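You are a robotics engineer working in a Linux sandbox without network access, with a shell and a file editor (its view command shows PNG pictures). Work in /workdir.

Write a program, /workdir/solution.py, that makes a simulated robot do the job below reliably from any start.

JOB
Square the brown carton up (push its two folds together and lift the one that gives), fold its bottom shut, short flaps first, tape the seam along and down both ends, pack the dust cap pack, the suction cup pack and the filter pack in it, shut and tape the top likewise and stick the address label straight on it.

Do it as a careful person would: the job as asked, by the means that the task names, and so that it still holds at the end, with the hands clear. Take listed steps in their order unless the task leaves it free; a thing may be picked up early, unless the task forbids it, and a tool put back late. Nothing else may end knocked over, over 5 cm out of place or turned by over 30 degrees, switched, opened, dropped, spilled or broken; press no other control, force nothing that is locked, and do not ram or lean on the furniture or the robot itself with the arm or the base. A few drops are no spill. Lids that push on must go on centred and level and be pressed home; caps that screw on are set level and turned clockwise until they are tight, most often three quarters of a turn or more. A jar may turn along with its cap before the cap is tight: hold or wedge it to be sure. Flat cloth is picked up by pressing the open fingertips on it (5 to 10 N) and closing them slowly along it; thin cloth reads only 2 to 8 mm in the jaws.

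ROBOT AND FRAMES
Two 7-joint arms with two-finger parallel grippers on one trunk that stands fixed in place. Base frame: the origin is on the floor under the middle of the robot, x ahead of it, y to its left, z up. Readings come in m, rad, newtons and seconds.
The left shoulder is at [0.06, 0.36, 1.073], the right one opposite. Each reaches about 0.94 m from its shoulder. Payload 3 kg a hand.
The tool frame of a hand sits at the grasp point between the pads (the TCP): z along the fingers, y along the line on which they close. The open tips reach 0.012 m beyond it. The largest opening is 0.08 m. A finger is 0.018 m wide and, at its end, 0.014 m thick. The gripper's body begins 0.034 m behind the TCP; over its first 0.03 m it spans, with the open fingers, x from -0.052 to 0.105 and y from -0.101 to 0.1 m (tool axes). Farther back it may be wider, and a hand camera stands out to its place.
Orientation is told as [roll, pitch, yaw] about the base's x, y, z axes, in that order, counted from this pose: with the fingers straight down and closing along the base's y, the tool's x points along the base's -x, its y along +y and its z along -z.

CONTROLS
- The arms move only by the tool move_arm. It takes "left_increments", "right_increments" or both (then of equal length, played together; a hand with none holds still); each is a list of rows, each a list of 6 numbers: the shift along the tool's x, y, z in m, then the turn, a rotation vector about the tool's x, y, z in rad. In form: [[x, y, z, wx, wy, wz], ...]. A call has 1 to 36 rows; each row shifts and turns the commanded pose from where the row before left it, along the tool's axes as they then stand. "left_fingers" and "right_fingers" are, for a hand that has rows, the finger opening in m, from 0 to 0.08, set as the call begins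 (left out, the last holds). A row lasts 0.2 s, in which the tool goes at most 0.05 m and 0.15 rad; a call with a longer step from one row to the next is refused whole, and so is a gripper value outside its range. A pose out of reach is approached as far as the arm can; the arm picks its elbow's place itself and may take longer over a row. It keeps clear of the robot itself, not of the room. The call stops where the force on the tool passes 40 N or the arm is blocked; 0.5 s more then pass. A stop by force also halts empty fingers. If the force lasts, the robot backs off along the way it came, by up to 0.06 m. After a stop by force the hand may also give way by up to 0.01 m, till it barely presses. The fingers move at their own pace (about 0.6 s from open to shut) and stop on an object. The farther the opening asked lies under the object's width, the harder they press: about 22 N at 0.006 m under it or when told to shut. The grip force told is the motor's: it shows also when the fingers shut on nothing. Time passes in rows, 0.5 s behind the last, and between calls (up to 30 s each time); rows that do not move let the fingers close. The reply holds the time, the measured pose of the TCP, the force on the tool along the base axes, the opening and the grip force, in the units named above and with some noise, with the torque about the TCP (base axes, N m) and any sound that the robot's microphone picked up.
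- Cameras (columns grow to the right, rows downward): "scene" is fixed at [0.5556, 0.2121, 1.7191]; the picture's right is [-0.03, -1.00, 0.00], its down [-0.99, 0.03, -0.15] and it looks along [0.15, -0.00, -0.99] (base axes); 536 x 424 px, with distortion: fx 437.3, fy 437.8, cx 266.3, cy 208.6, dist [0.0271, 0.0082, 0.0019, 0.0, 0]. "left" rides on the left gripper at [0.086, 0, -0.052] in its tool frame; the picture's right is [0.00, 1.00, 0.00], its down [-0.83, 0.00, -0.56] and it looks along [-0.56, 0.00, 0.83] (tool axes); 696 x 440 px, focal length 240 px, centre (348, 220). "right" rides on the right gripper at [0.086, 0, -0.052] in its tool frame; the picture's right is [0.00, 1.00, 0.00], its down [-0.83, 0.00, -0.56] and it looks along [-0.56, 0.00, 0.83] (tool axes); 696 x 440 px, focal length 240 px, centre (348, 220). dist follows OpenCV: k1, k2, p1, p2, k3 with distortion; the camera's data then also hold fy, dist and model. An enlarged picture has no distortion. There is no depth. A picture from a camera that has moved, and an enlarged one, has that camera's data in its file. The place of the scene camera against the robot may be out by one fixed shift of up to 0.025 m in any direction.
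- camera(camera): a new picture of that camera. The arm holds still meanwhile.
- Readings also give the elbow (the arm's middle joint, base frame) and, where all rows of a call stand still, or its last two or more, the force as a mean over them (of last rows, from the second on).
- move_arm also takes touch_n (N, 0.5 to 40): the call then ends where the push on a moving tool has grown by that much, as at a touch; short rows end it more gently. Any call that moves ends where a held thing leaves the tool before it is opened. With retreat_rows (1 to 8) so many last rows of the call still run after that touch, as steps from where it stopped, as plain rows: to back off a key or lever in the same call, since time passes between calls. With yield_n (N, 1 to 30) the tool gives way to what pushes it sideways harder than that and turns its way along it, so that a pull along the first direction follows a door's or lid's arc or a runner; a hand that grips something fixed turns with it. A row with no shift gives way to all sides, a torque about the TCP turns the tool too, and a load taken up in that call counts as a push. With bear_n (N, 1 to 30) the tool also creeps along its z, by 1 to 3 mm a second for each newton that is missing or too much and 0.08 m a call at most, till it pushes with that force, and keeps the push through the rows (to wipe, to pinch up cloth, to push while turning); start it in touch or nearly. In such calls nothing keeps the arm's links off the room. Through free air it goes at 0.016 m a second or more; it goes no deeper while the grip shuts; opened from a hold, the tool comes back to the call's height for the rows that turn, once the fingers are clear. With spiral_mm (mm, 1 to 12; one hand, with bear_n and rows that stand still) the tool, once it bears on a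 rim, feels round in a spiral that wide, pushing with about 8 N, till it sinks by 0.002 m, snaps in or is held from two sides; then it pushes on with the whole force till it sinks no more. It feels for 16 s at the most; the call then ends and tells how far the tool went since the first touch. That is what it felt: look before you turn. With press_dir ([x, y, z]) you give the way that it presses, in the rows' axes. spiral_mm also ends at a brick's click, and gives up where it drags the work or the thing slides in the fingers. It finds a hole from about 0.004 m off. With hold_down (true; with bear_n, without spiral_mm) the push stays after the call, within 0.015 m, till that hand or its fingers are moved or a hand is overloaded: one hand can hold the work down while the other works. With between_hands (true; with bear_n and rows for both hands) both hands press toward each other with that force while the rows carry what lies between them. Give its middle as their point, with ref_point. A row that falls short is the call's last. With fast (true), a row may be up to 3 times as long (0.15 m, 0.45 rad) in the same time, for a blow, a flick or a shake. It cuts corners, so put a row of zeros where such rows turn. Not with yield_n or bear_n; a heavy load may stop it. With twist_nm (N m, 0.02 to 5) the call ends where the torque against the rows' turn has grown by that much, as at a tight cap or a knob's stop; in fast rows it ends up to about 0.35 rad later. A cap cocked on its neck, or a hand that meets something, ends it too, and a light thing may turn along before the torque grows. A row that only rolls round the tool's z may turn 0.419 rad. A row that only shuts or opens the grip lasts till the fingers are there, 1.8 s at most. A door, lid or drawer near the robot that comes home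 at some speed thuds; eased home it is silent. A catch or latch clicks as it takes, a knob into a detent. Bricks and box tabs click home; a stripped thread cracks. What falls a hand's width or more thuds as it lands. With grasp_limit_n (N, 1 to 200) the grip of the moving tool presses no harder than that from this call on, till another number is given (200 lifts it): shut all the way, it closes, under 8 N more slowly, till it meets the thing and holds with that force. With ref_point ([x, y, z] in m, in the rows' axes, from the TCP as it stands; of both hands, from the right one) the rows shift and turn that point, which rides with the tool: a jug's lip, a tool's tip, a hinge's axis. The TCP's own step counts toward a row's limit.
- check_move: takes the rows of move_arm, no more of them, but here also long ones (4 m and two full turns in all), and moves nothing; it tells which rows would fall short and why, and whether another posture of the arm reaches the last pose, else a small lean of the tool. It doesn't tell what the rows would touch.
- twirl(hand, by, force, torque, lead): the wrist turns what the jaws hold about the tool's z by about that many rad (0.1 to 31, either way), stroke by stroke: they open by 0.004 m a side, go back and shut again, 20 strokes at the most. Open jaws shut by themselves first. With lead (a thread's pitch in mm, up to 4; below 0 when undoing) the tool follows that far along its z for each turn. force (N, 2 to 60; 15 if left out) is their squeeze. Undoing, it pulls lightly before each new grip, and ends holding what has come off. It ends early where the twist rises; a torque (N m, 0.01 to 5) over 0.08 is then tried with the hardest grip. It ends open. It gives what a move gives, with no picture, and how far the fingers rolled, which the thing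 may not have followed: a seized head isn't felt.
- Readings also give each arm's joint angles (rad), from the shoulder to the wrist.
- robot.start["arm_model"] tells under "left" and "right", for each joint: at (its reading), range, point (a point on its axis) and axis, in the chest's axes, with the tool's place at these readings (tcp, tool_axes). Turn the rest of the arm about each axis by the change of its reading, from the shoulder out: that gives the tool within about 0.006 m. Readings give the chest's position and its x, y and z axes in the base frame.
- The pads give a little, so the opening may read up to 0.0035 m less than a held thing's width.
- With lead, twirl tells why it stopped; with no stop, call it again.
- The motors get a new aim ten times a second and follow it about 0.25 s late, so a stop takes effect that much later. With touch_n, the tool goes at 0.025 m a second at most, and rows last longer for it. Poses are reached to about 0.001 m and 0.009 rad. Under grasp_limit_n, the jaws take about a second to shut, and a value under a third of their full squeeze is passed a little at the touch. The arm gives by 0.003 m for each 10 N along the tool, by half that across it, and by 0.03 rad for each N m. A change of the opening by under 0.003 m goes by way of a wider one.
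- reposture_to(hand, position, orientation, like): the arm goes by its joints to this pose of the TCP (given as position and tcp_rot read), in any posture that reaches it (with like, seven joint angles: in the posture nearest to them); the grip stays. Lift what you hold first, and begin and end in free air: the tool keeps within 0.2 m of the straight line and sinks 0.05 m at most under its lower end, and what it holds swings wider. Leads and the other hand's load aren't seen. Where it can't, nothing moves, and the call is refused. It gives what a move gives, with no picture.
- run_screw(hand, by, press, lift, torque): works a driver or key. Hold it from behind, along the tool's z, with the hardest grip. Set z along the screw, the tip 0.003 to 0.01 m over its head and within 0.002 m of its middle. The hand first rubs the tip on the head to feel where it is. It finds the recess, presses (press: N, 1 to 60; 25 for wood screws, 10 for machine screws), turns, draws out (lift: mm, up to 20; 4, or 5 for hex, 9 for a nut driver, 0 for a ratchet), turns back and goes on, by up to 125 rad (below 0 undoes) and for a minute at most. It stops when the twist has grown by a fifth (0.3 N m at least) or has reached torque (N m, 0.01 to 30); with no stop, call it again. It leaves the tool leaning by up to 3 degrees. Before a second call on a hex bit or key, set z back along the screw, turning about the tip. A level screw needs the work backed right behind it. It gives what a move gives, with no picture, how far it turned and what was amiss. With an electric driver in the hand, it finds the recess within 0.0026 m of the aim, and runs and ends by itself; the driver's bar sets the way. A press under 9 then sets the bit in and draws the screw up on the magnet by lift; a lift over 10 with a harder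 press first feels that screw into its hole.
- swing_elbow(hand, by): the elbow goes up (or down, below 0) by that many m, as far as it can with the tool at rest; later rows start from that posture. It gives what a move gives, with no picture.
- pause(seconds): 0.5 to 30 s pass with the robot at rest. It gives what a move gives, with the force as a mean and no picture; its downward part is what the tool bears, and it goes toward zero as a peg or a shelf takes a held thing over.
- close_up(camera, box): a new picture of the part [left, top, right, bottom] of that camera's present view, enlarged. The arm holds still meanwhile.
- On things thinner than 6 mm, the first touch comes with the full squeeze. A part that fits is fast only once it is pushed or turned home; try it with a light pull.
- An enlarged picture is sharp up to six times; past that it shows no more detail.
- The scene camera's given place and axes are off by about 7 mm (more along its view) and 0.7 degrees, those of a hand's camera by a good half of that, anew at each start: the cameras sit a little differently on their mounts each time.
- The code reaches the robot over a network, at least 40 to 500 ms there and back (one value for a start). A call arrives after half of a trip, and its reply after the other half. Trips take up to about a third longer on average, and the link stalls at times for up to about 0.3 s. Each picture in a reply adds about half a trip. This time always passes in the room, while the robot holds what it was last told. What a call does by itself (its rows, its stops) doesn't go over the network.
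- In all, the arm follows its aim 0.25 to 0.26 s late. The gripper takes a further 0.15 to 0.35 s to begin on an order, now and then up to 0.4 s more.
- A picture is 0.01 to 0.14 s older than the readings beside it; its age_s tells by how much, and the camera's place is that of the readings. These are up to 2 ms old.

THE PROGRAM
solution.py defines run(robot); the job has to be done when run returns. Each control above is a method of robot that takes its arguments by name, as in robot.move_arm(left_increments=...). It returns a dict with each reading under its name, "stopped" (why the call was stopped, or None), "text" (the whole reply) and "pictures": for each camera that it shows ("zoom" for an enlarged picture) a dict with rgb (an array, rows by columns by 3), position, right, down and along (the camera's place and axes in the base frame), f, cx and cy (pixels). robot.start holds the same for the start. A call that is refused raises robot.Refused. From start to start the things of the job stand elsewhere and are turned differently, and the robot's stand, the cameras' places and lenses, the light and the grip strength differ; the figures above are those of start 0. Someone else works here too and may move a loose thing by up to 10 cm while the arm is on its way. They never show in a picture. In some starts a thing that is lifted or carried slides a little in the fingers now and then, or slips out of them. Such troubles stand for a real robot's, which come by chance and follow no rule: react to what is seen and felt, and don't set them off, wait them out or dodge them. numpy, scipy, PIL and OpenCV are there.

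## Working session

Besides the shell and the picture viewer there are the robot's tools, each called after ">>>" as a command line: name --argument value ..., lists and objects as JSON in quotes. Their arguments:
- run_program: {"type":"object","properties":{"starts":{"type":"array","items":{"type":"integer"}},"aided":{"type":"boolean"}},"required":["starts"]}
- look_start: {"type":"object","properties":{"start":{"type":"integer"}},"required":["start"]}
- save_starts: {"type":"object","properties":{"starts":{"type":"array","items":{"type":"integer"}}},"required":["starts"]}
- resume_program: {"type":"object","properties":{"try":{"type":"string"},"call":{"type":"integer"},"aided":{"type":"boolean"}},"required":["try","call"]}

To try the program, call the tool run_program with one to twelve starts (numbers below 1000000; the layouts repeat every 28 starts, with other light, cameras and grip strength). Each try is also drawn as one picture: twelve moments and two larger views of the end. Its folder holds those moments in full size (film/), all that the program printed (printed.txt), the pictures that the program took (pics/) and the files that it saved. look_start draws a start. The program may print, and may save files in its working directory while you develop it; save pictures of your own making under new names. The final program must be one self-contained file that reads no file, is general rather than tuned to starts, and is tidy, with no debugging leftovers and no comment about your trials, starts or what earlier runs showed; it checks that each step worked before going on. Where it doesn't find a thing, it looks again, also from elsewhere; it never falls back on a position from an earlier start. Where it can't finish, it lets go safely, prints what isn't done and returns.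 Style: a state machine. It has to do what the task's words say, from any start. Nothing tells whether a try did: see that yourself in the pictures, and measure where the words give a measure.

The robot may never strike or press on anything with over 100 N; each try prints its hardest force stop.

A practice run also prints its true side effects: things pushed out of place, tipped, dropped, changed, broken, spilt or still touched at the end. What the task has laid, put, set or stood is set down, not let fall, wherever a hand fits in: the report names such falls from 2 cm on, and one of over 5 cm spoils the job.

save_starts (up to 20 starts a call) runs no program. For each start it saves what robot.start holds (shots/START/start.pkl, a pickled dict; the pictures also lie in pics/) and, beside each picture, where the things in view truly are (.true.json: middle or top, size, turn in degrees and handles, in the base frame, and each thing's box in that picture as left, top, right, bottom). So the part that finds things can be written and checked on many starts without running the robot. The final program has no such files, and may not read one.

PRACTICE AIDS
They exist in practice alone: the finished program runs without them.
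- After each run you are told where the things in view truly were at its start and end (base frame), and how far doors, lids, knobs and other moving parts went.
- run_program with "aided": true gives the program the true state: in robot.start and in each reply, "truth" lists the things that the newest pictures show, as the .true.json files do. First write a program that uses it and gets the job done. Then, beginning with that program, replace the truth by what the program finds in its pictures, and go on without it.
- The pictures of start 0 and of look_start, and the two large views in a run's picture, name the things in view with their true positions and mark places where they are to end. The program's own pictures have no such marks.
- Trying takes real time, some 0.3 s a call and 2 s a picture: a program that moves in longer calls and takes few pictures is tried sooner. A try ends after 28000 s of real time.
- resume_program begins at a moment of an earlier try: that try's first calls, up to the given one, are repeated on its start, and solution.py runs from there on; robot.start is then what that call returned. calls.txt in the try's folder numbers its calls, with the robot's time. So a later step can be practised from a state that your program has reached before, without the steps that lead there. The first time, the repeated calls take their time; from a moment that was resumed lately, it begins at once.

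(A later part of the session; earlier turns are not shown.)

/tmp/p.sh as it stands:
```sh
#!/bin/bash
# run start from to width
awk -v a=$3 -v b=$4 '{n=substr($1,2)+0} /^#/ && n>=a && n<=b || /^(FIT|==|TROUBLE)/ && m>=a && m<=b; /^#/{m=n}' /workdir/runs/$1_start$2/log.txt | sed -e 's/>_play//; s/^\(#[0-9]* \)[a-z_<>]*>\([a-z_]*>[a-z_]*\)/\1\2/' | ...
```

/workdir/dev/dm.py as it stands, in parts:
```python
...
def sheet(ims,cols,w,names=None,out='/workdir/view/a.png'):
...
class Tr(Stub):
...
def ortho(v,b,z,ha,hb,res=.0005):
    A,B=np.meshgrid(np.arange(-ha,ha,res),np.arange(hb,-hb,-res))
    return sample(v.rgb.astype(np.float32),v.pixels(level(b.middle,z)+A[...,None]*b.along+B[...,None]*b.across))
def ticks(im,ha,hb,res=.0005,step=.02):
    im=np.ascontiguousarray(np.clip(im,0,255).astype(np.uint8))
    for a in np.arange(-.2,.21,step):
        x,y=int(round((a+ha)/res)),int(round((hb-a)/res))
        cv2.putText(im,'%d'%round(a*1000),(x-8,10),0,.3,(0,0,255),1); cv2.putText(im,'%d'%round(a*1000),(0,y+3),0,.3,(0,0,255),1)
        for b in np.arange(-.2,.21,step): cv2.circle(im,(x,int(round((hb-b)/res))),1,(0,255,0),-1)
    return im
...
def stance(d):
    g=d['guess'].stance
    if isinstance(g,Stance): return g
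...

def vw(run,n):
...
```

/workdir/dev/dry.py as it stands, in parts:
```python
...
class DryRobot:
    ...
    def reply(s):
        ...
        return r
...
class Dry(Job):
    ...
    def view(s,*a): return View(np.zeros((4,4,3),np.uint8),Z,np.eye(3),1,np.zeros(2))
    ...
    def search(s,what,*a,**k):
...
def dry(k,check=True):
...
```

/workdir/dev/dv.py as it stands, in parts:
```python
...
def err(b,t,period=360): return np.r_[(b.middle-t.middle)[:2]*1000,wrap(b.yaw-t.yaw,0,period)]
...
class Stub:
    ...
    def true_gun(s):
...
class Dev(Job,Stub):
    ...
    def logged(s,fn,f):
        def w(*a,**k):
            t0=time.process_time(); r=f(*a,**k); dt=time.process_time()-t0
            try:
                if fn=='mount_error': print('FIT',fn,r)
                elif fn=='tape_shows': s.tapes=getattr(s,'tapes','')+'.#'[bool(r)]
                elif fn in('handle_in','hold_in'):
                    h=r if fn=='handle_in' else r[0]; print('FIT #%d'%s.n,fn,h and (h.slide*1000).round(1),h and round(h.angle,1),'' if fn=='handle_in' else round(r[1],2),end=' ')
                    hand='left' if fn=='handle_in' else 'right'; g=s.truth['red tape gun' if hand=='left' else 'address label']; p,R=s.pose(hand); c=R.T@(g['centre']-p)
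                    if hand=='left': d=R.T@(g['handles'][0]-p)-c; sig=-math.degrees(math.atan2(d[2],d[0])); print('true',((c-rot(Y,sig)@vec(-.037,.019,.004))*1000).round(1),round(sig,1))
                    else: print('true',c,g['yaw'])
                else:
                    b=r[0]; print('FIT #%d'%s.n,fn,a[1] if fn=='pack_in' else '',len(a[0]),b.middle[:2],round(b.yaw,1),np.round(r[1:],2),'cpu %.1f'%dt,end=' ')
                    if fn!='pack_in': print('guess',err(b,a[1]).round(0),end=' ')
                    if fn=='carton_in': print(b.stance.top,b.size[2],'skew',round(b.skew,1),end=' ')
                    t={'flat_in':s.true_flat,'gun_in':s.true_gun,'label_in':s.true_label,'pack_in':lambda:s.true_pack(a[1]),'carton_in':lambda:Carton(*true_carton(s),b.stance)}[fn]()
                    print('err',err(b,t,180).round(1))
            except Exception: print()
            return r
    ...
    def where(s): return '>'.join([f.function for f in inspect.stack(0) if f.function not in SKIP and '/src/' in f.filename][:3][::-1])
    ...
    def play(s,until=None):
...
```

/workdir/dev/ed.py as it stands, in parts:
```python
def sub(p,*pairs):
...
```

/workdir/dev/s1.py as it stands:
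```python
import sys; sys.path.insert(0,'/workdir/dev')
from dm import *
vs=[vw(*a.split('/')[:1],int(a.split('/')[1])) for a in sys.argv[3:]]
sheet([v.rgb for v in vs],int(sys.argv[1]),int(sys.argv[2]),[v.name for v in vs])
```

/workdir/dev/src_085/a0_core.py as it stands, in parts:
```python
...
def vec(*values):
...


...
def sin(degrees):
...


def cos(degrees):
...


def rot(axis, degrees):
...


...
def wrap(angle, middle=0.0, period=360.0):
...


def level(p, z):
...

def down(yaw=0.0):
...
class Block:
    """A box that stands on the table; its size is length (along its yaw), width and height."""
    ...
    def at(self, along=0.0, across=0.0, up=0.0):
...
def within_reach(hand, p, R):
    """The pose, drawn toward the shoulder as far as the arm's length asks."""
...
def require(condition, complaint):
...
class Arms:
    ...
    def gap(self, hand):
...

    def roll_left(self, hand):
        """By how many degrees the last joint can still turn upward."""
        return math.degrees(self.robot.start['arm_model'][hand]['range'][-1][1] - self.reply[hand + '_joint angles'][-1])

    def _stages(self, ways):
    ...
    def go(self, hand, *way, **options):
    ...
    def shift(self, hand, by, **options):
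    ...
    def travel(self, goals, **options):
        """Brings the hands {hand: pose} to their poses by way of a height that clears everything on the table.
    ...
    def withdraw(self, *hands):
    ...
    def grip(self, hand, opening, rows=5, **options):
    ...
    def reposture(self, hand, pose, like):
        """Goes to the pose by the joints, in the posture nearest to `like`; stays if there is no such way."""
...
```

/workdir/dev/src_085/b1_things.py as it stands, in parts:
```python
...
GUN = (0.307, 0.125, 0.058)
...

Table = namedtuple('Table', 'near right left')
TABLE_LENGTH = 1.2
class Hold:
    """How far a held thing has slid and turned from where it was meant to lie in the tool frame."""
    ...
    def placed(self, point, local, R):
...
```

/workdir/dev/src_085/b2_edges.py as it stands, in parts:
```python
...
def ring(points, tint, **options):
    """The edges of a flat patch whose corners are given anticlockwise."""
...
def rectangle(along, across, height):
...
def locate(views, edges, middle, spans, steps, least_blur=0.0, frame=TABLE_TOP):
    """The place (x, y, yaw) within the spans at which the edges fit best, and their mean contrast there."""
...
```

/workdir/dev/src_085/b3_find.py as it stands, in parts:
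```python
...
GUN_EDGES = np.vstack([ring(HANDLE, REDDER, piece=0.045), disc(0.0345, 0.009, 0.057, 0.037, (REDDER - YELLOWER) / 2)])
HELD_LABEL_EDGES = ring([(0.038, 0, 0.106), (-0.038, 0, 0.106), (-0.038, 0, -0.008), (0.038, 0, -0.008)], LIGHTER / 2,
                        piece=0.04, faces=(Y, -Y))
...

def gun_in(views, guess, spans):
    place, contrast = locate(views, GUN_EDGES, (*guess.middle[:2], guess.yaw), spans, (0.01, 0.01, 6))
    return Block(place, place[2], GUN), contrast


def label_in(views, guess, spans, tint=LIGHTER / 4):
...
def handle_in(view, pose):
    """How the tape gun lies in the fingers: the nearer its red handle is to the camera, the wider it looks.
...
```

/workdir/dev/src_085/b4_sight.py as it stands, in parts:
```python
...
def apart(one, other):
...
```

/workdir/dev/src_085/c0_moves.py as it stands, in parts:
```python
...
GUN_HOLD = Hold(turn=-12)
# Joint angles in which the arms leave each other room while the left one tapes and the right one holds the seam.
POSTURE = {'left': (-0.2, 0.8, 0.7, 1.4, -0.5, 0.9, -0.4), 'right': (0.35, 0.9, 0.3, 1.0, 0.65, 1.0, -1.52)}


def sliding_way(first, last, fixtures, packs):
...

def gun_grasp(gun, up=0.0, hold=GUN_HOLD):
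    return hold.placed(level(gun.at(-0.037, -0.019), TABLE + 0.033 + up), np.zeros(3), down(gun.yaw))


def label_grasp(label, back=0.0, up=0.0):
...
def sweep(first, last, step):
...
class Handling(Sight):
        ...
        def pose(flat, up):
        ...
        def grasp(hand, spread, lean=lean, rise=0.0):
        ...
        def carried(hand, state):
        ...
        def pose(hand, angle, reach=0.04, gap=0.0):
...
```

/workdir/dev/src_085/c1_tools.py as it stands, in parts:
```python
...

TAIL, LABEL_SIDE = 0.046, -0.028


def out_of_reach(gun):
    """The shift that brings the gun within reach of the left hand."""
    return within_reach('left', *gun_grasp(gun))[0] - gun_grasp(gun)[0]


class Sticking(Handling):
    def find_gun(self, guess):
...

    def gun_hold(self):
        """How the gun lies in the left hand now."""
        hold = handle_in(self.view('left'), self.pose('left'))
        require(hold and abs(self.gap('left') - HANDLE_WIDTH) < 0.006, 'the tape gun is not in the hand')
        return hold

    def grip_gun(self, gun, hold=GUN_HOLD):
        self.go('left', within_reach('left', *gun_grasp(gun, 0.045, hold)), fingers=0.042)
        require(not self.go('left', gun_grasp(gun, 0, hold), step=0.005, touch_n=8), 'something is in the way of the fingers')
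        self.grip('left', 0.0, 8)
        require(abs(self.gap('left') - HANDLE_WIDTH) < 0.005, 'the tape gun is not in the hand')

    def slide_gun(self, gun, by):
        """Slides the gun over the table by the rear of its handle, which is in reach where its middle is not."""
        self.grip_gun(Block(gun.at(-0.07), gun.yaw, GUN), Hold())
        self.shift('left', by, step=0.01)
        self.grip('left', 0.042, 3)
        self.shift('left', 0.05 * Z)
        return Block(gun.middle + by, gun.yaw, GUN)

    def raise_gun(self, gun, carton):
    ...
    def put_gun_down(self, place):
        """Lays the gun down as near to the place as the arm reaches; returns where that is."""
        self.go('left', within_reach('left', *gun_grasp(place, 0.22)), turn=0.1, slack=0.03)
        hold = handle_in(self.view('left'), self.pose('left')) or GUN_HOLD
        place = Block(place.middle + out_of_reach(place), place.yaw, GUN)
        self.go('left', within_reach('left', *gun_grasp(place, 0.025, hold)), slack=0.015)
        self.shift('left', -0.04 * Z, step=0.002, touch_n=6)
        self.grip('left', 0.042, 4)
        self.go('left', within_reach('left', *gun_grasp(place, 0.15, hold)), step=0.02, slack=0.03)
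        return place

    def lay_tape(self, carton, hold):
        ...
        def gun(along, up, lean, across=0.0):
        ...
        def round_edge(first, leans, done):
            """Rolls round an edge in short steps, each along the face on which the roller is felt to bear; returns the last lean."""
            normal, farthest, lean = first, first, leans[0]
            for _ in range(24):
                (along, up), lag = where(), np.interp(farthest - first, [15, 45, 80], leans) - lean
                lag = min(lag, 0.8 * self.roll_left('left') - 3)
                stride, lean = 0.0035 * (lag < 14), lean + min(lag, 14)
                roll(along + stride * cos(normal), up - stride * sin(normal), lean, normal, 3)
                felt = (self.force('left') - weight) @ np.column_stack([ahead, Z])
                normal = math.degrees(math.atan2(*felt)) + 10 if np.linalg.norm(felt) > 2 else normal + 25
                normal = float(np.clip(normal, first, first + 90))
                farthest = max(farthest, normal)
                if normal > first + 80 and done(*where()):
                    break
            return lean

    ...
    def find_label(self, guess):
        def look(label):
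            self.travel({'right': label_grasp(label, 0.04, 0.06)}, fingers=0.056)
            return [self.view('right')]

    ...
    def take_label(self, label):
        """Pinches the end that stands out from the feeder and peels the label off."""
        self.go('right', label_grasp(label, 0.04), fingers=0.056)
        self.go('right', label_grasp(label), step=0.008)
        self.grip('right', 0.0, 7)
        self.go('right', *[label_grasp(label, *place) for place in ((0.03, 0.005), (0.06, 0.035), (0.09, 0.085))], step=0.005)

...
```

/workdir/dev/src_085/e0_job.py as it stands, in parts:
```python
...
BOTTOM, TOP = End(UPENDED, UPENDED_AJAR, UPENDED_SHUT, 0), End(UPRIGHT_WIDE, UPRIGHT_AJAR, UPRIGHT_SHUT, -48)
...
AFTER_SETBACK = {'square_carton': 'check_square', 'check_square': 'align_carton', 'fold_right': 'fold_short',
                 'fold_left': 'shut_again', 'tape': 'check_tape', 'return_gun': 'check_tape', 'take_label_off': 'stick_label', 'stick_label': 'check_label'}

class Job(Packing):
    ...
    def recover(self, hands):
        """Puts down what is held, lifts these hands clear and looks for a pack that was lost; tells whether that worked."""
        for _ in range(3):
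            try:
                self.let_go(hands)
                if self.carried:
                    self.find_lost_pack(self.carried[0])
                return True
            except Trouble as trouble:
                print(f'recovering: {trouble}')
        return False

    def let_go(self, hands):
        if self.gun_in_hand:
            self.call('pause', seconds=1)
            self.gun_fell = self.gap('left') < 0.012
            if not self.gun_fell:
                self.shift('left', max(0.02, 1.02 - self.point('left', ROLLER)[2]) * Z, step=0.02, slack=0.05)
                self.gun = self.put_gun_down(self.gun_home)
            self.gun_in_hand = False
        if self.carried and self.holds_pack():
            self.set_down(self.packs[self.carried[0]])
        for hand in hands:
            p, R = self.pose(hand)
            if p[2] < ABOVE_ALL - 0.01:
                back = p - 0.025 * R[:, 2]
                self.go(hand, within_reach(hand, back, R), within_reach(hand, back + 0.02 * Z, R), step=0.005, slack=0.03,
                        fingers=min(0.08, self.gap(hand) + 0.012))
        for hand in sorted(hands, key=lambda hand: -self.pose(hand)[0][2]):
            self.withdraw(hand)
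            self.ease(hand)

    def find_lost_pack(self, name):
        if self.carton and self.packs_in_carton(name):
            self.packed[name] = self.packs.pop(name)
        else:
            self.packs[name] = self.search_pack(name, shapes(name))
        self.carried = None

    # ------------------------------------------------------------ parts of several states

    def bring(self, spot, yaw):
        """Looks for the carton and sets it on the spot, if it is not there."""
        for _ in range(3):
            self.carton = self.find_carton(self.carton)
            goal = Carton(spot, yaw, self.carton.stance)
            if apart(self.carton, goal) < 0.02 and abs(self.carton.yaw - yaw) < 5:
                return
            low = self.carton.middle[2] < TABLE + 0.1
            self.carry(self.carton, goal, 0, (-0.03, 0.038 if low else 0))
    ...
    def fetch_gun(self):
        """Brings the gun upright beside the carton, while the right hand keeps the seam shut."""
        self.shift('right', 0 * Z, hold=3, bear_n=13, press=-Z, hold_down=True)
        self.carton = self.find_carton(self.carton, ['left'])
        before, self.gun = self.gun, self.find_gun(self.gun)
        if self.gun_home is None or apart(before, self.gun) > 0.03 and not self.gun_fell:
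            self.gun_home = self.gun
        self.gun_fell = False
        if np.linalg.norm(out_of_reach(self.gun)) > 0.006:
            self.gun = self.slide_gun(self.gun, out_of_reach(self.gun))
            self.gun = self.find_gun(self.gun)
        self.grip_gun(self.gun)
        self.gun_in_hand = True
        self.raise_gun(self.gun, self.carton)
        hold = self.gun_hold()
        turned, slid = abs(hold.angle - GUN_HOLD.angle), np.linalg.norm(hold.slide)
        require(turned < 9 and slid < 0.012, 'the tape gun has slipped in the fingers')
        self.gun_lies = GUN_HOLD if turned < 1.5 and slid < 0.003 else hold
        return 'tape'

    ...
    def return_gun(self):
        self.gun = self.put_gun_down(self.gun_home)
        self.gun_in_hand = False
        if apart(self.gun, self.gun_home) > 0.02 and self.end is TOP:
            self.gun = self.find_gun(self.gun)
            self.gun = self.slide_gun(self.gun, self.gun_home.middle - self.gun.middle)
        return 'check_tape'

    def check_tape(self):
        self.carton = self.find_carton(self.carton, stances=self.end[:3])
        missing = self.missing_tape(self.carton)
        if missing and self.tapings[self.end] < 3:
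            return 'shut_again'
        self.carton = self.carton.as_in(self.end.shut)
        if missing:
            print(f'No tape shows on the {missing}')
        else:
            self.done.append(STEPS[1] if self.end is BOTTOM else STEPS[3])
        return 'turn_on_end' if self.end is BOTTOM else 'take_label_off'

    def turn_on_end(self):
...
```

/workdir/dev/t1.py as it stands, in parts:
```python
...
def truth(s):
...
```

```bash
cd /workdir; grep -H "thud\|left the tool\|leaves the tool\|slipped\|held thing" runs/08*/log.txt | cut -c1-230 | head -40; ls runs/087_start43; cat runs/087_start43/report* 2>/dev/null | head -30
```

```text
runs/080_start23/log.txt:#125 recover>let_go L(633 258 1020) F(-0.3 -0.9 0.0) g79.3 heard: thud {lw=33}
runs/080_start5/log.txt:#20 improve>move_pack>lift L(695 39 848) F(0.0 -0.5 -0.3) g0.0 STOP stopped in row 5 (left hand): the held thing left the tool; the comman
runs/080_start5/log.txt:TROUBLE #20 align_carton stopped in row 5 (left hand): the held thing left the tool; the commanded pose is now the measured one
runs/080_start5/log.txt:align_carton: stopped in row 5 (left hand): the held thing left the tool; the commanded pose is now the measured one
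runs/080_start6/log.txt:#283 pack>lift L(-58 -196 57) F(-0.5 -0.4 0.1) g0.0 STOP stopped in row 5 (left hand): the held thing left the tool; the comman
runs/080_start6/log.txt:TROUBLE #283 pack stopped in row 5 (left hand): the held thing left the tool; the commanded pose is now the measured one
runs/080_start6/log.txt:pack: stopped in row 5 (left hand): the held thing left the tool; the commanded pose is now the measured one
runs/083_start37/log.txt:#419 track>look_at>travel L(274 12 199) F(-1.0 -0.3 0.5) g79.4 R(-56 -126 212) F(-0.5 -0.4 -0.7) g79.6 REACH (row 2: joint 7 at its end (1 is at the shoulder); short by 0.013 m and 0.105 rad) heard: thud
runs/083_start8/log.txt:#336 fetch_gun>raise_gun L(362 213 111) F(0.0 2.2 7.9) g0.0 T-0.01 R(46 -12 64) F(1.4 0.4 12.3) g49.6 STOP stopped in row 8 (left hand): the held thing left the tool; the comman {bbf=90 btf=-2 fbf=90 ftf=5 
runs/083_start8/log.txt:TROUBLE #336 fetch_gun stopped in row 8 (left hand): the held thing left the tool; the commanded pose is now the measured one
runs/083_start8/log.txt:fetch_gun: stopped in row 8 (left hand): the held thing left the tool; the commanded pose is now the measured one
runs/083_start8/log.txt:#737 fetch_gun>raise_gun L(435 231 -66) F(-0.8 1.3 3.5) g0.0 T-0.05 R(44 -12 65) F(5.6 -0.6 11.6) g49.7 STOP stopped in row 1 (left hand): the held thing left the tool; the comman {bbf=90 btf=-2 fbf=90 ftf=
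runs/083_start8/log.txt:TROUBLE #737 fetch_gun stopped in row 1 (left hand): the held thing left the tool; the commanded pose is now the measured one
runs/083_start8/log.txt:fetch_gun: stopped in row 1 (left hand): the held thing left the tool; the commanded pose is now the measured one
runs/084_start35/log.txt:TROUBLE #376 fetch_gun the tape gun has slipped in the fingers
runs/084_start35/log.txt:fetch_gun: the tape gun has slipped in the fingers
runs/087_start43/log.txt:#20 improve>move_pack>lift L(772 72 843) F(1.1 -0.4 0.7) g0.0 STOP stopped in row 5 (left hand): the held thing left the tool; the comman
runs/087_start43/log.txt:TROUBLE #20 align_carton stopped in row 5 (left hand): the held thing left the tool; the commanded pose is now the measured one
runs/087_start43/log.txt:align_carton: stopped in row 5 (left hand): the held thing left the tool; the commanded pose is now the measured one
runs/087_start43/log.txt:#218 return_gun>put_gun_down L(384 166 126) F(0.7 0.5 3.9) g0.0 T-0.01 heard: thud
runs/087_start43/log.txt:#220 return_gun>put_gun_down L(385 166 127) F(-0.1 0.3 3.6) g0.0 T0.05 STOP stopped in row 1 (left hand): the held thing left the tool; the comman
runs/087_start43/log.txt:TROUBLE #220 return_gun stopped in row 1 (left hand): the held thing left the tool; the commanded pose is now the measured one
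runs/087_start43/log.txt:return_gun: stopped in row 1 (left hand): the held thing left the tool; the commanded pose is now the measured one
runs/087_start43/log.txt:#326 pack>lower_into L(234 428 216) F(-1.3 -2.1 0.6) g0.0 STOP stopped in row 9 (left hand): the held thing left the tool; the comman heard: thud
runs/087_start43/log.txt:TROUBLE #326 pack stopped in row 9 (left hand): the held thing left the tool; the commanded pose is now the measured one
runs/087_start43/log.txt:pack: stopped in row 9 (left hand): the held thing left the tool; the commanded pose is now the measured one
runs/087_start43/log.txt:#433 recover>let_go>put_gun_down L(391 167 7) F(0.5 1.4 6.4) g0.0 T-0.01 R(49 -11 66) F(-0.6 0.9 6.3) g50.2 STOP stopped in row 5 (left hand): the force on the tool passed its limit a heard: thud {bbf=90 b
runs/087_start43/log.txt:TROUBLE #505 fetch_gun the tape gun has slipped in the fingers
runs/087_start43/log.txt:fetch_gun: the tape gun has slipped in the fingers
runs/087_start5/log.txt:#20 improve>move_pack>lift L(694 39 849) F(0.5 -0.6 -0.5) g0.2 STOP stopped in row 5 (left hand): the held thing left the tool; the comman
runs/087_start5/log.txt:TROUBLE #20 align_carton stopped in row 5 (left hand): the held thing left the tool; the commanded pose is now the measured one
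runs/087_start5/log.txt:align_carton: stopped in row 5 (left hand): the held thing left the tool; the commanded pose is now the measured one
calls.txt
film
film.png
joints.txt
log.txt
pics
printed.txt
solution.py
v002.pkl
v003.pkl
v005.pkl
v007.pkl
v009.pkl
v010.pkl
v012.pkl
v013.pkl
v016.pkl
v029.pkl
v030.pkl
v033.pkl
v044.pkl
v051.pkl
v054.pkl
v057.pkl
v068.pkl
v079.pkl
v116.pkl
v117.pkl
v128.pkl
v129.pkl
v141.pkl
v142.pkl
v171.pkl
v174.pkl
v181.pkl
v219.pkl
v230.pkl
v231.pkl
v233.pkl
v234.pkl
v237.pkl
v239.pkl
v241.pkl
v242.pkl
v253.pkl
v254.pkl
v264.pkl
v265.pkl
v276.pkl
v277.pkl
v288.pkl
v289.pkl
v299.pkl
v300.pkl
v303.pkl
v315.pkl
v317.pkl
v318.pkl
v321.pkl
v335.pkl
v337.pkl
v338.pkl
v340.pkl
v341.pkl
v344.pkl
v356.pkl
v358.pkl
v359.pkl
v362.pkl
v374.pkl
v376.pkl
v377.pkl
v407.pkl
v410.pkl
v412.pkl
v415.pkl
v422.pkl
v432.pkl
v444.pkl
v445.pkl
v447.pkl
v448.pkl
v451.pkl
v453.pkl
v454.pkl
v456.pkl
v457.pkl
v474.pkl
v477.pkl
v479.pkl
v481.pkl
v483.pkl
v486.pkl
v495.pkl
v498.pkl
v505.pkl
v509.pkl
v520.pkl
v523.pkl
v532.pkl
v535.pkl
v537.pkl
v539.pkl
v541.pkl
v544.pkl
v546.pkl
v548.pkl
v550.pkl
v553.pkl
v560.pkl
v570.pkl
v584.pkl
v585.pkl
v587.pkl
v588.pkl
v591.pkl
v593.pkl
v594.pkl
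v596.pkl
v597.pkl
v614.pkl
v617.pkl
v619.pkl
v621.pkl
```

```bash
cd /workdir; /tmp/p.sh 087 43 214 226 260; python3 dev/s1.py 2 640 087s43/410 087s43/412 087s43/415 087s43/174 2>&1 | tail -1; grep camera runs/087_start43/log.txt | awk '{print $1,$2}' | sed -n '/#16/,/#23/p' | head
```

```text
#214 lay_tape>leave L(50 221 132) F(-0.0 -1.2 0.2) g21.8 T-0.06 R(43 -72 65) F(-2.8 -1.8 14.2) g50.6
#215 tape>lay_tape L(52 222 132) F(-0.2 0.2 0.4) g21.8 T-0.10 R(43 -72 78) F(-0.3 0.2 0.5) g50.3
#216 tape>lay_tape L(52 222 132) F(0.4 -0.8 1.0) g21.8 T-0.10 R(-43 -117 198) F(0.7 -0.9 0.2) g50.3
== #216 return_gun t=550 real=848
#217 return_gun>put_gun_down L(387 171 136) F(0.5 -0.5 -0.7) g21.8 T0.27
#218 return_gun>put_gun_down L(384 166 126) F(0.7 0.5 3.9) g0.0 T-0.01 heard: thud
#219 return_gun>put_gun_down camera
FIT #219 handle_in None None  true [-26.5 -95.1 215.4] -16.1
#220 return_gun>put_gun_down L(385 166 127) F(-0.1 0.3 3.6) g0.0 T0.05 STOP stopped in row 1 (left hand): the held thing left the tool; the comman
TROUBLE #220 return_gun stopped in row 1 (left hand): the held thing left the tool; the commanded pose is now the measured one
#221 recover>let_go pause
#222 recover>let_go L(280 309 174) F(0.9 0.0 0.5) g12.2
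#223 withdraw>travel R(-468 -411 238) F(-0.1 -0.1 0.4) g50.3 {bbf=90 fbf=90 lbf=90 lw=88 rbf=90}
#224 let_go>ease R(-468 -411 238) F(-0.2 -0.2 -0.1) g50.3
#225 ease>reposture reposture_to
#226 withdraw>travel L(102 364 238) F(0.2 -0.1 0.1) g12.2
#16 move_pack>hover>find_pack
#29 search_pack>search>overview
#30 search_pack>search>overview
#33 move_pack>hover>find_pack
#44 find_flat>track>look
#51 find_flat>track>look
#54 find_flat>track>look
#57 move_pack>hover>find_pack
#68 move_pack>hover>find_pack
#79 find_flat>track>look
```

```bash
cd /workdir; python3 dev/s1.py 2 696 087s43/410 087s43/412 087s43/415 087s43/174 2>&1 | tail -1; python3 - <<'E'
import sys; sys.path.insert(0,'/workdir/dev')
from dm import *
for n in (174,410): print(vw('087s43',n).d['truth']['red tape gun'])
E
```

```text
{'name': 'red tape gun', 'centre': [0.734, 0.622, 0.769], 'size': [0.307, 0.125, 0.058], 'yaw': -10.0, 'tilt': 0, 'foot_top_z': [0.74, 0.798], 'handles': [[0.639, 0.621, 0.769]]}
{'name': 'red tape gun', 'centre': [0.695, 0.534, 0.767], 'size': [0.307, 0.125, 0.058], 'yaw': 36.0, 'tilt': 176, 'foot_top_z': [0.727, 0.808], 'handles': [[0.609, 0.494, 0.761]]}
```

View /workdir/view/a.png

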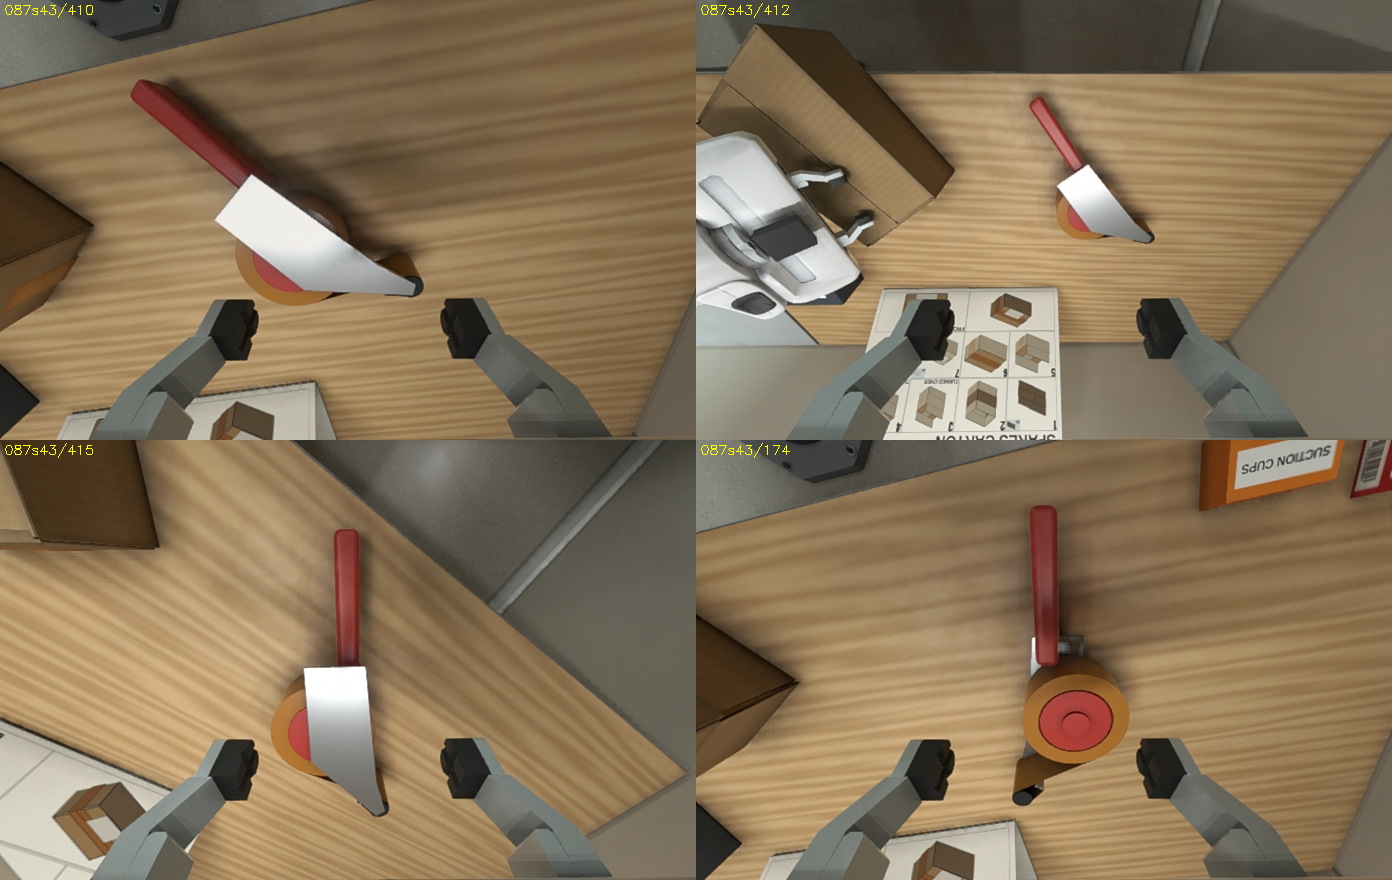

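```bash
cd /workdir; python3 - <<'E'
import sys; sys.path.insert(0,'/workdir/dev')
from dm import *
ims=[]
for n,z in ((415,0.80),(415,0.772),(410,0.80),(410,0.772)):
    v=vw('087s43',n); t=v.d['truth']['red tape gun']; b=Block(t['centre'],t['yaw'],GUN)
    ims.append(ticks(ortho(v,b,z,.17,.08),.17,.08))
sheet(ims,2,680)
E
```

```text
(no output)
```

View /workdir/view/a.png

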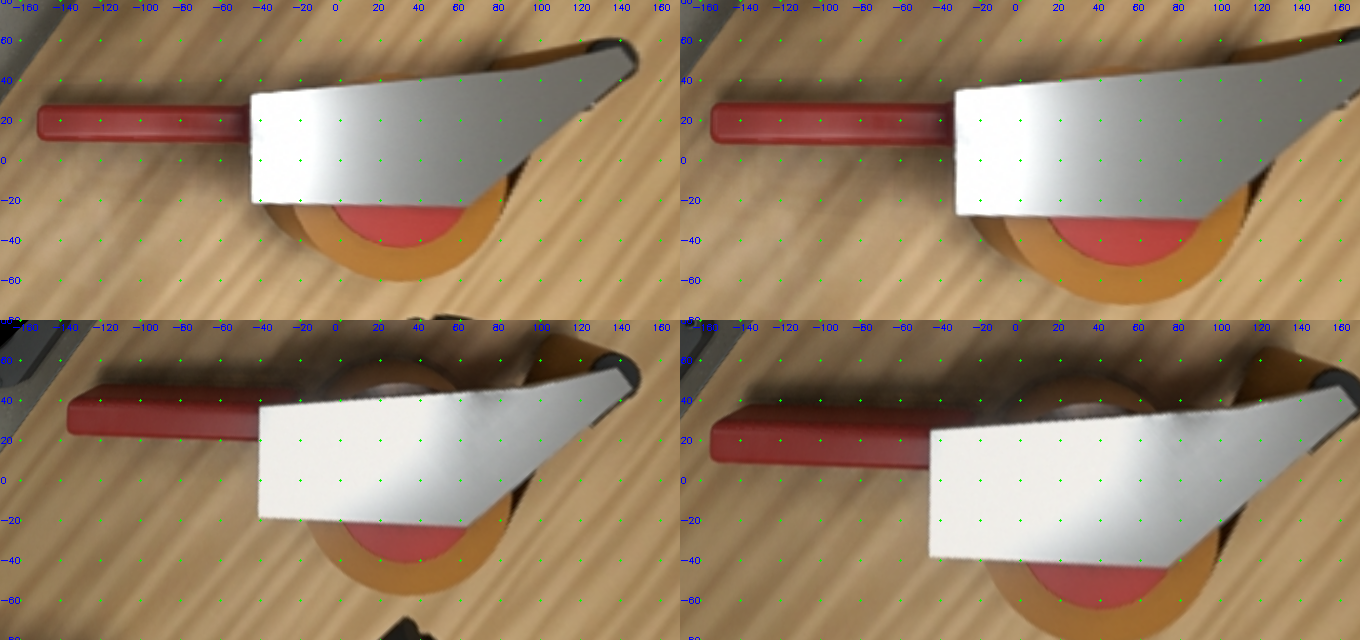

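```bash
cd /workdir; cp -r src dev/src_087; cat dev/ed.py; python3 - <<'E'
import sys; sys.path.insert(0,'/workdir/dev')
from ed import sub
sub('src/b3_find.py',
("""HELD_LABEL_EDGES =""","""PLATE = ((-0.043, -0.021, 0.057), (0.066, -0.023, 0.061), (0.146, 0.05, 0.063), (-0.043, 0.034, 0.057))
UPTURNED_GUN_EDGES = np.vstack([ring(rectangle((-0.1535, -0.045), (0.008, 0.029), 0.033), REDDER, piece=0.045),
                                ring(PLATE, -YELLOWER, piece=0.07)])
HELD_LABEL_EDGES ="""),
("""def gun_in(views, guess, spans):
    place, contrast = locate(views, GUN_EDGES, (*guess.middle[:2], guess.yaw), spans, (0.01, 0.01, 6))
    return Block(place, place[2], GUN), contrast
""","""def gun_in(views, guess, spans):
    edges = UPTURNED_GUN_EDGES if guess.upturned else GUN_EDGES
    place, contrast = locate(views, edges, (*guess.middle[:2], guess.yaw), spans, (0.01, 0.01, 6))
    return Gun(place, place[2], guess.upturned), contrast
"""))
sub('src/b1_things.py',
("""Table = namedtuple""","""class Gun(Block):
    \"\"\"The tape gun, lying on its side; upturned, it has its side plate on top.\"\"\"

    def __init__(self, middle, yaw, upturned=False):
        super().__init__(middle, yaw, GUN)
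        self.upturned = upturned

    def handle(self, along, up=0.0):
        return level(self.at(along, 0.019 if self.upturned else -0.019), TABLE + 0.033 + up)


Table = namedtuple"""))
sub('src/c0_moves.py',
("hold.placed(level(gun.at(-0.037, -0.019), TABLE + 0.033 + up), np.zeros(3), down(gun.yaw))","hold.placed(gun.handle(-0.037, up), np.zeros(3), down(gun.yaw))"))
E
grep -n "GUN)" src/*.py dev/dv.py dev/dry.py; cat dev/dry.py | head -60
```

```text
def sub(p,*pairs):
    p='/workdir/'+p; s=open(p).read()
    for a,b in pairs:
        assert a in s,(p,a)
        s=s.replace(a,b)
    open(p,'w').write(s)
src/b1_things.py:44:        super().__init__(middle, yaw, GUN)
src/c1_tools.py:38:        self.grip_gun(Block(gun.at(-0.07), gun.yaw, GUN), Hold())
src/c1_tools.py:42:        return Block(gun.middle + by, gun.yaw, GUN)
src/c1_tools.py:60:        place = Block(place.middle + out_of_reach(place), place.yaw, GUN)
src/e0_job.py:123:        self.gun = self.search('tape gun', lambda views: gun_in(views[:1], Block(middle + 0.25 * Y, 0, GUN), (0.18, 0.27, 60)),
dev/dv.py:20:        t=s.truth.get('red tape gun',dict(centre=(0,0),yaw=0)); return Block(t['centre'],t['yaw'],GUN)
dev/dry.py:41:        L=s.L; return {'flat carton':L['flat'],'label':Block(*L['label'],LABEL),'tape gun':L['gun'] or Block((.81,.71),-11,GUN),**L['packs']}[what]
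from dv import *
import dv
from lays import layout
import warnings; warnings.simplefilter('ignore')
class DryRobot:
    class Refused(Exception): pass
    def __init__(s):
        s.near={}
        s.P={'left':[vec(.45,.45,1.05),down(0)],'right':[vec(.5,-.2,1.05),down(0)]}; s.g={'left':.08,'right':.08}; s.log=[]; s.tag=''; s.start=s.reply(); s.n=0
    def reply(s):
        r=dict(stopped=None,text='',time_s=0,arm_model={h:dict(range=[[-3,2.077]]) for h in HANDS})
        for h,(p,R) in s.P.items():
            r.update({h+'_position':list(p),h+'_tcp_rot':list(Rotation.from_matrix(R@FINGERS_DOWN).as_euler('xyz')),h+'_wrist_force':[0,3.,4.],h+'_finger_gap':s.g[h],h+'_wrist_torque':[0,0,0],h+'_grip_force':22,h+'_joint angles':[0]*7})
        return r
    def reposture_to(s,hand,position,orientation,like):
        s.P[hand]=[vec(*position),Rotation.from_euler('xyz',orientation).as_matrix()@FINGERS_DOWN]; return s.reply()
    def move_arm(s,**k):
        s.n+=1; tr={h:[] for h in HANDS}
        for h in HANDS:
            s.g[h]=k.get(h+'_fingers',s.g[h])
            if s.g[h]==0: s.g[h]=0.021 if s.tag in('tape','fetch_gun','return_gun') else 0.05
            for row in k.get(h+'_increments',[]):
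                assert np.linalg.norm(row[:3])<=.05 and np.linalg.norm(row[3:])<=.15,(s.tag,row)
                p,R=s.P[h]; s.P[h]=[p+R@row[:3],R@Rotation.from_rotvec(row[3:]).as_matrix()]; s.log.append((s.tag,h,*s.P[h],s.g[h])); tr[h].append(s.P[h])
        if s.near is not None:
            n=max(map(len,tr.values()))
            for i in range(n):
                a,b=[hand_points(tr[h][i] if tr[h] else s.P[h],s.g[h]) for h in HANDS]; d=np.linalg.norm(a[:,None]-b,axis=2).min()
                if d<s.near.get(s.tag,(9,))[0]: s.near[s.tag]=(round(d,3),s.n)
        return s.reply()
    def pause(s,**k): return s.reply()
class Dry(Job):
    def drag(s,w):
        d=min(b.gap_to(f) for f in w for b in s.obstacles()[:-1])
        if d<.005: print('drag clear',round(d,3))
        super().drag(w)
    def view(s,*a): return View(np.zeros((4,4,3),np.uint8),Z,np.eye(3),1,np.zeros(2))
    def calibrate(s,h): pass
    def find_table(s,v): s.table=Table(s.L['edge'],s.L['right'],1.)
    def search(s,what,*a,**k):
        L=s.L; return {'flat carton':L['flat'],'label':Block(*L['label'],LABEL),'tape gun':L['gun'] or Block((.81,.71),-11,GUN),**L['packs']}[what]
    def track(s,what,guess,look,*a): look(guess); return guess
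    def spot_pack(s,n,*a): return s.packs[n],1
    def gun_hold(s): return GUN_HOLD
    def force(s,h):
        if s.robot.tag=='tape' and h=='left':
            C=s.carton; o=(s.point('left',GUN_HOLD.point(ROLLER))-C.middle)@C.axes; d=vec(o[0]-np.clip(o[0],-.114,.114),0,max(0,o[2]-.046)); n=np.linalg.norm(d)
            return C.axes@d/max(n,1e-6)*6 if n<.024 else 0*Z
        return super().force(h)
    def packs_in_carton(s,n): super().packs_in_carton(n); return True
    def label_straight(s,*a): return True
dv.tape_shows=lambda *a: True
dv.hold_in=lambda *a: (Hold(),1)
dv.handle_in=lambda *a: GUN_HOLD
dv.label_in=lambda v,g,*s: (g,1)
def dry(k,check=True):
    r=DryRobot(); j=Dry(r); j.L=layout(k); state='survey'; out={}
    try:
        while state:
            assert r.n<1200
```

```bash
cd /workdir; python3 - <<'E'
import sys; sys.path.insert(0,'/workdir/dev')
from ed import sub
sub('src/c0_moves.py',
("""def gun_grasp(gun, up=0.0, hold=GUN_HOLD):
    return hold.placed(gun.handle(-0.037, up), np.zeros(3), down(gun.yaw))
""","""def gun_grasp(gun, up=0.0, hold=GUN_HOLD, along=-0.037):
    return hold.placed(gun.handle(along, up), np.zeros(3), down(wrap(gun.yaw, -25, 180)))
"""),
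("""POSTURE = {'left': (-0.2, 0.8, 0.7, 1.4, -0.5, 0.9, -0.4), 'right': (0.35, 0.9, 0.3, 1.0, 0.65, 1.0, -1.52)}
""","""POSTURE = {'left': (-0.2, 0.8, 0.7, 1.4, -0.5, 0.9, -0.4), 'right': (0.35, 0.9, 0.3, 1.0, 0.65, 1.0, -1.52)}
WRIST_TURNED_OVER = (-0.2, 0.6, 0.6, 1.7, -2.55, 0.3, 0.6)
"""))
sub('src/a0_core.py',
('''    def roll_left(self, hand):
        """By how many degrees the last joint can still turn upward."""
        return math.degrees(self.robot.start['arm_model'][hand]['range'][-1][1] - self.reply[hand + '_joint angles'][-1])
''','''    def joint_room(self, hand, joint):
        """By how many degrees that joint (1 is at the shoulder) can still turn down and up."""
        low, high = self.robot.start['arm_model'][hand]['range'][joint - 1]
        angle = self.reply[hand + '_joint angles'][joint - 1]
        return math.degrees(angle - low), math.degrees(high - angle)
'''))
sub('src/c1_tools.py',
("self.roll_left('left')","self.joint_room('left', 7)[1]"),
("""TAIL, LABEL_SIDE = 0.046, -0.028
""","""TAIL, LABEL_SIDE = 0.046, -0.028
REAR, REAR_TO_NOSE = -0.132, 0.283
"""),
('''    def gun_hold(self):''','''    def search_gun(self):
        """Looks for a gun that has fallen, and so may lie any way round and either side up."""
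        def fit(views):
            guesses = [Gun((self.table.near + 0.17, self.table.left - 0.42), 0, upturned) for upturned in (False, True)]
            return max((gun_in(views, guess, (0.18, 0.3, 180)) for guess in guesses), key=lambda found: found[1])

        return self.find_gun(self.search('tape gun', fit, 0.45, ['left']))

    def gun_hold(self):'''),
('''    def grip_gun(self, gun, hold=GUN_HOLD):
        self.go('left', within_reach('left', *gun_grasp(gun, 0.045, hold)), fingers=0.042)
        require(not self.go('left', gun_grasp(gun, 0, hold), step=0.005, touch_n=8), 'something is in the way of the fingers')
        self.grip('left', 0.0, 8)
        require(abs(self.gap('left') - HANDLE_WIDTH) < 0.005, 'the tape gun is not in the hand')

    def slide_gun(self, gun, by):
        """Slides the gun over the table by the rear of its handle, which is in reach where its middle is not."""
        self.grip_gun(Block(gun.at(-0.07), gun.yaw, GUN), Hold())
        self.shift('left', by, step=0.01)
        self.grip('left', 0.042, 3)
        self.shift('left', 0.05 * Z)
        return Block(gun.middle + by, gun.yaw, GUN)
''','''    def grip_gun(self, pose, **options):
        self.go('left', within_reach('left', pose[0] + 0.045 * Z, pose[1]), fingers=0.042)
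        require(not self.go('left', pose, step=0.005, touch_n=8), 'something is in the way of the fingers')
        self.grip('left', 0.0, 8, **options)
        require(abs(self.gap('left') - HANDLE_WIDTH) < 0.005, 'the tape gun is not in the hand')

    def slide_gun(self, gun, goal):
        """Slides the gun over the table by the rear of its handle, which is in reach where its middle is not."""
        self.grip_gun(gun_grasp(gun, 0, Hold(), -0.107))
        self.go('left', gun_grasp(goal, 0, Hold(), -0.107), step=0.01, turn=0.05)
        self.grip('left', 0.042, 3)
        self.shift('left', 0.05 * Z)
        return self.find_gun(goal)

    def swing_gun(self, gun, goal):
        """Lifts the gun by its rear in a light grip, so that it hangs nose down, and lays it down as the goal lies."""
        p, R = gun_grasp(gun, 0, Hold(), REAR)
        turned = rot(Z, goal.yaw - gun.yaw + 180 * (gun.upturned != goal.upturned)) @ R

        def laying(angle):
            point = goal.handle(REAR + REAR_TO_NOSE * (1 - cos(angle)), REAR_TO_NOSE * sin(angle))
            return point, rot(goal.across, -0.6 * angle) @ turned

        try:
            self.grip_gun((p, R), grasp_limit_n=14)
            hanging = REAR_TO_NOSE + 0.01
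            self.go('left', within_reach('left', p + hanging * Z, R), step=0.015, slack=0.03)
            self.go('left', (goal.handle(REAR + 0.1, hanging), turned), (laying(85)[0] + 0.01 * Z, laying(85)[1]), step=0.02, turn=0.1, slack=0.03)
            self.go('left', *[laying(angle) for angle in sweep(85, 3, 3)], slack=0.03)
        finally:
            self.go('left', (level(self.pose('left')[0], p[2] - 0.005), None), step=0.005, touch_n=6, slack=0.05)
            self.grip('left', 0.042, 4, grasp_limit_n=200)
            self.shift('left', 0.05 * Z, slack=0.05)
        return self.find_gun(goal)
'''),
("place = Block(place.middle + out_of_reach(place), place.yaw, GUN)","place = drawn_near(place)"),
('''def out_of_reach(gun):
    """The shift that brings the gun within reach of the left hand."""
    return within_reach('left', *gun_grasp(gun))[0] - gun_grasp(gun)[0]
''','''def drawn_near(gun):
    """The gun, shifted as far as it takes for the left hand to reach its grasp."""
    return Gun(gun.middle + within_reach('left', *gun_grasp(gun))[0] - gun_grasp(gun)[0], gun.yaw)
'''),
("""        hold = handle_in(self.view('left'), self.pose('left')) or GUN_HOLD
""","""        require(self.holds_gun(), 'the tape gun is not in the hand')
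        hold = handle_in(self.view('left'), self.pose('left')) or GUN_HOLD
"""),
("""        require(hold and abs(self.gap('left') - HANDLE_WIDTH) < 0.006, 'the tape gun is not in the hand')
""","""        require(hold and self.holds_gun(), 'the tape gun is not in the hand')
"""),
("""        require(abs(self.gap('left') - HANDLE_WIDTH) < 0.005, 'the tape gun is not in the hand')
""","""        require(abs(self.gap('left') - HANDLE_WIDTH) < 0.005, 'the fingers have missed the handle')
"""),
('''    def gun_hold(self):''','''    def holds_gun(self):
        return 0.012 < self.gap('left') < 0.036

    def gun_hold(self):'''),
("""            self.travel({'right': label_grasp(label, 0.04, 0.06)}, fingers=0.056)
            return""","""            pose = label_grasp(label, 0.04, 0.06)
            self.travel({'right': pose}, fingers=0.056)
            if self.joint_room('right', 6)[0] < 7:
                self.go('right', high('right', *pose), slack=0.1)
                self.reposture('right', high('right', *pose), WRIST_TURNED_OVER)
                self.travel({'right': pose})
            return"""),
("""        self.go('right', label_grasp(label, 0.04), fingers=0.056)
        self.go('right', label_grasp(label), step=0.008)
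""","""        self.go('right', label_grasp(label, 0.04), fingers=0.056, slack=0.003)
        self.go('right', label_grasp(label), step=0.008, slack=0.003)
"""))
sub('src/e0_job.py',
("Block(middle + 0.25 * Y, 0, GUN)","Gun(middle + 0.25 * Y, 0)"),
('''        """Puts down what is held, lifts these hands clear and looks for a pack that was lost; tells whether that worked."""''',
 '''        """Puts down what is held, lifts these hands clear and looks for what was lost; tells whether that worked."""'''),
("""                    self.find_lost_pack(self.carried[0])
""","""                    self.find_lost_pack(self.carried[0])
                if self.gun_fell:
                    self.right_fallen_gun()
"""),
("self.gun_fell = self.gap('left') < 0.012","self.gun_fell = not self.holds_gun()"),
("""        self.carried = None

    # ---""","""        self.carried = None

    def right_fallen_gun(self):
        \"\"\"Lays the gun so that it can be taken up again. If it is not on the table any more, the job goes on without it.\"\"\"
        self.gun_fell = False
        self.gun = self.search_gun()
        if self.gun.upturned or abs(wrap(self.gun.yaw)) > 45:
            self.gun_fell = True
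            self.gun = self.swing_gun(self.gun, Gun(self.spot + vec(0.1, 0.39, 0), 25))
            self.gun_fell = False

    # ---"""),
("""apart(before, self.gun) > 0.03 and not self.gun_fell:
            self.gun_home = self.gun
        self.gun_fell = False
        if np.linalg.norm(out_of_reach(self.gun)) > 0.006:
            self.gun = self.slide_gun(self.gun, out_of_reach(self.gun))
            self.gun = self.find_gun(self.gun)
        self.grip_gun(self.gun)
""","""apart(before, self.gun) > 0.03:
            self.gun_home = self.gun
        if apart(self.gun, drawn_near(self.gun)) > 0.006:
            self.gun = self.slide_gun(self.gun, drawn_near(self.gun))
        self.grip_gun(gun_grasp(self.gun))
"""),
("""        if apart(self.gun, self.gun_home) > 0.02 and self.end is TOP:
            self.gun = self.find_gun(self.gun)
            self.gun = self.slide_gun(self.gun, self.gun_home.middle - self.gun.middle)
        return 'check_tape'
""","""        return 'check_tape'
"""),
("""        return 'turn_on_end' if self.end is BOTTOM else 'take_label_off'
""","""        return 'turn_on_end' if self.end is BOTTOM else 'tidy_gun'

    def tidy_gun(self):
        \"\"\"Slides the gun back to where it lay at first, if it could not be laid down there.\"\"\"
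        self.gun = self.find_gun(self.gun)
        if apart(self.gun, self.gun_home) < 0.02 and abs(wrap(self.gun.yaw - self.gun_home.yaw)) < 10:
            return 'take_label_off'
        self.gun = self.slide_gun(self.gun, self.gun_home)
        return 'tidy_gun'
"""),
("""'return_gun': 'check_tape', 'take_label_off': 'stick_label', 'stick_label': 'check_label'}""",
 """'return_gun': 'check_tape', 'tidy_gun': 'take_label_off',
                 'take_label_off': 'stick_label', 'stick_label': 'check_label'}"""))
sub('dev/dv.py',("return Block(t['centre'],t['yaw'],GUN)","return Gun(t['centre'],t['yaw'],t.get('tilt',0)>90)"),
("if fn=='carton_in': print(b.stance.top","if fn=='gun_in': print('up',b.upturned,'tilt',s.truth.get('red tape gun',{}).get('tilt'),end=' ')\n                    if fn=='carton_in': print(b.stance.top"))
sub('dev/dry.py',("L['gun'] or Block((.81,.71),-11,GUN)","Gun(L['gun'].middle,L['gun'].yaw) if L['gun'] else Gun((.81,.71),-11)"),("range=[[-3,2.077]]","range=[[-3,2.077]]*7"))
E
cd /tmp; python3 /workdir/dev/dry.py 0 5 2>&1 | tail -8 | cut -c1-300
python3 - <<'E'
import sys,time; sys.path.insert(0,'/workdir/dev')
from dm import *
for n in (174,410,412,415,7,9):
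    v=vw('087s43',n); T=Tr(v.d).true_gun()
    if v.d['hand']!='left': continue
    for up in (False,True):
        t=time.time(); g,c=gun_in([v],Gun((.7,.6),0,up),(0.18,0.3,180)); print(n,up,round(c,2),err(g,T).round(1),round(time.time()-t,1))
E
```

```text
TROUBLE tidy_gun the fingers have missed the handle
0; calls; 364
{'square_carton': (np.float64(0.023), 71), 'fold_short': (np.float64(0.019), 107), 'fold_left': (np.float64(0.005), 114), 'make_room': (np.float64(0.005), 222)}
TROUBLE tidy_gun the fingers have missed the handle
5; calls; 378; fold_short/l reach -0.002; square_carton/r clear 0.011; turn_upright/r clear 0.011; make_room/r clear 0.012
{'square_carton': (np.float64(0.023), 74), 'fold_short': (np.float64(0.019), 110), 'fold_left': (np.float64(0.005), 117), 'make_room': (np.float64(0.006), 225)}
174 False 0.65 [-1.1 -0.3 -0.6] 5.2
174 True 0.31 [-196.7   35.7  179.4] 3.9
410 False 0.26 [-163.4 -112.3  177.9] 4.0
410 True 0.43 [-0.3  0.2  0.2] 4.0
412 False 0.31 [-34.   20.9  -0.8] 4.2
412 True 0.53 [-2.2 -0.9  0.2] 3.8
415 False 0.3 [-33.6  21.8  -0.1] 4.3
415 True 0.54 [-0.8 -0.8  0.1] 4.3
9 False 0.57 [-1.2 -1.6 -1.3] 4.2
9 True 0.25 [43.9 -8.5 21.6] 4.0
```

```bash
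cd /workdir; sed -i "s/s.tag in('tape','fetch_gun','return_gun')/s.tag in('tape','fetch_gun','return_gun','tidy_gun')/" dev/dry.py; cat > dev/drop.py <<'E'
from dv import *
class Drop(Dev):
    drop=None
    def call(s,name,**kw):
        if s.drop and name=='move_arm' and 'left_increments' in kw and s.drop[0] in s.where() and len(kw['left_increments'])>14:
            n=len(kw['left_increments']); k=max(1,int(n*s.drop[1])); print('DROP',s.drop,k,n); s.drop=None
            super().call(name,left_increments=kw['left_increments'][:k])
            print('DROP at',s.pose('left')[0],'z',s.pose('left')[1][:,2])
            super().call(name,left_increments=[[0]*6]*5,left_fingers=0.05)
            r=super().call(name,left_increments=[[0]*6]*5,left_fingers=0.0); r['stopped']='dropped'; return r
        return super().call(name,**kw)
    def test(s,cycles):
        s.play(until='fetch_gun'); s.until=None; out=sys.stdout; sys.stdout=open('log.txt','a',1); res=[]
        rng=np.random.default_rng(int(s.spot[0]*1e6))
        try:
            for c in cycles:
                s.drop=(c,round(rng.uniform(0.15,1),2)); d=s.drop; n0=s.n
                try: s.fetch_gun(); s.return_gun()
                except Trouble as e:
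                    if s.drop: res.append('EARLY #%d %s'%(s.n,str(e)[:40]))
                    if s.drop and 'seen' in str(e): break
                    ok=s.recover(['left']); t=s.truth.get('red tape gun',{}); res.append('%s%s #%d-%d %s %s %s %s'%(d[0][0],d[1],n0,s.n,ok,t.get('centre')[:2],t.get('yaw'),t.get('tilt')))
            s.withdraw('right'); s.tidy_gun(); s.tidy_gun(); res.append(str(err(s.true_gun(),s.gun_home).round()))
        except Exception as e: traceback.print_exc(file=sys.stdout); res.append('END '+str(e)[:50])
        sys.stdout=out; print(*res,sep='; ')
E
cat > solution.py <<'E'
import sys; sys.path.insert(0,'/workdir/dev')
from drop import *
def run(robot): Drop(robot).test(['put_gun_down','put_gun_down','raise_gun','put_gun_down','raise_gun'])
E
```

```text
(no output)
```

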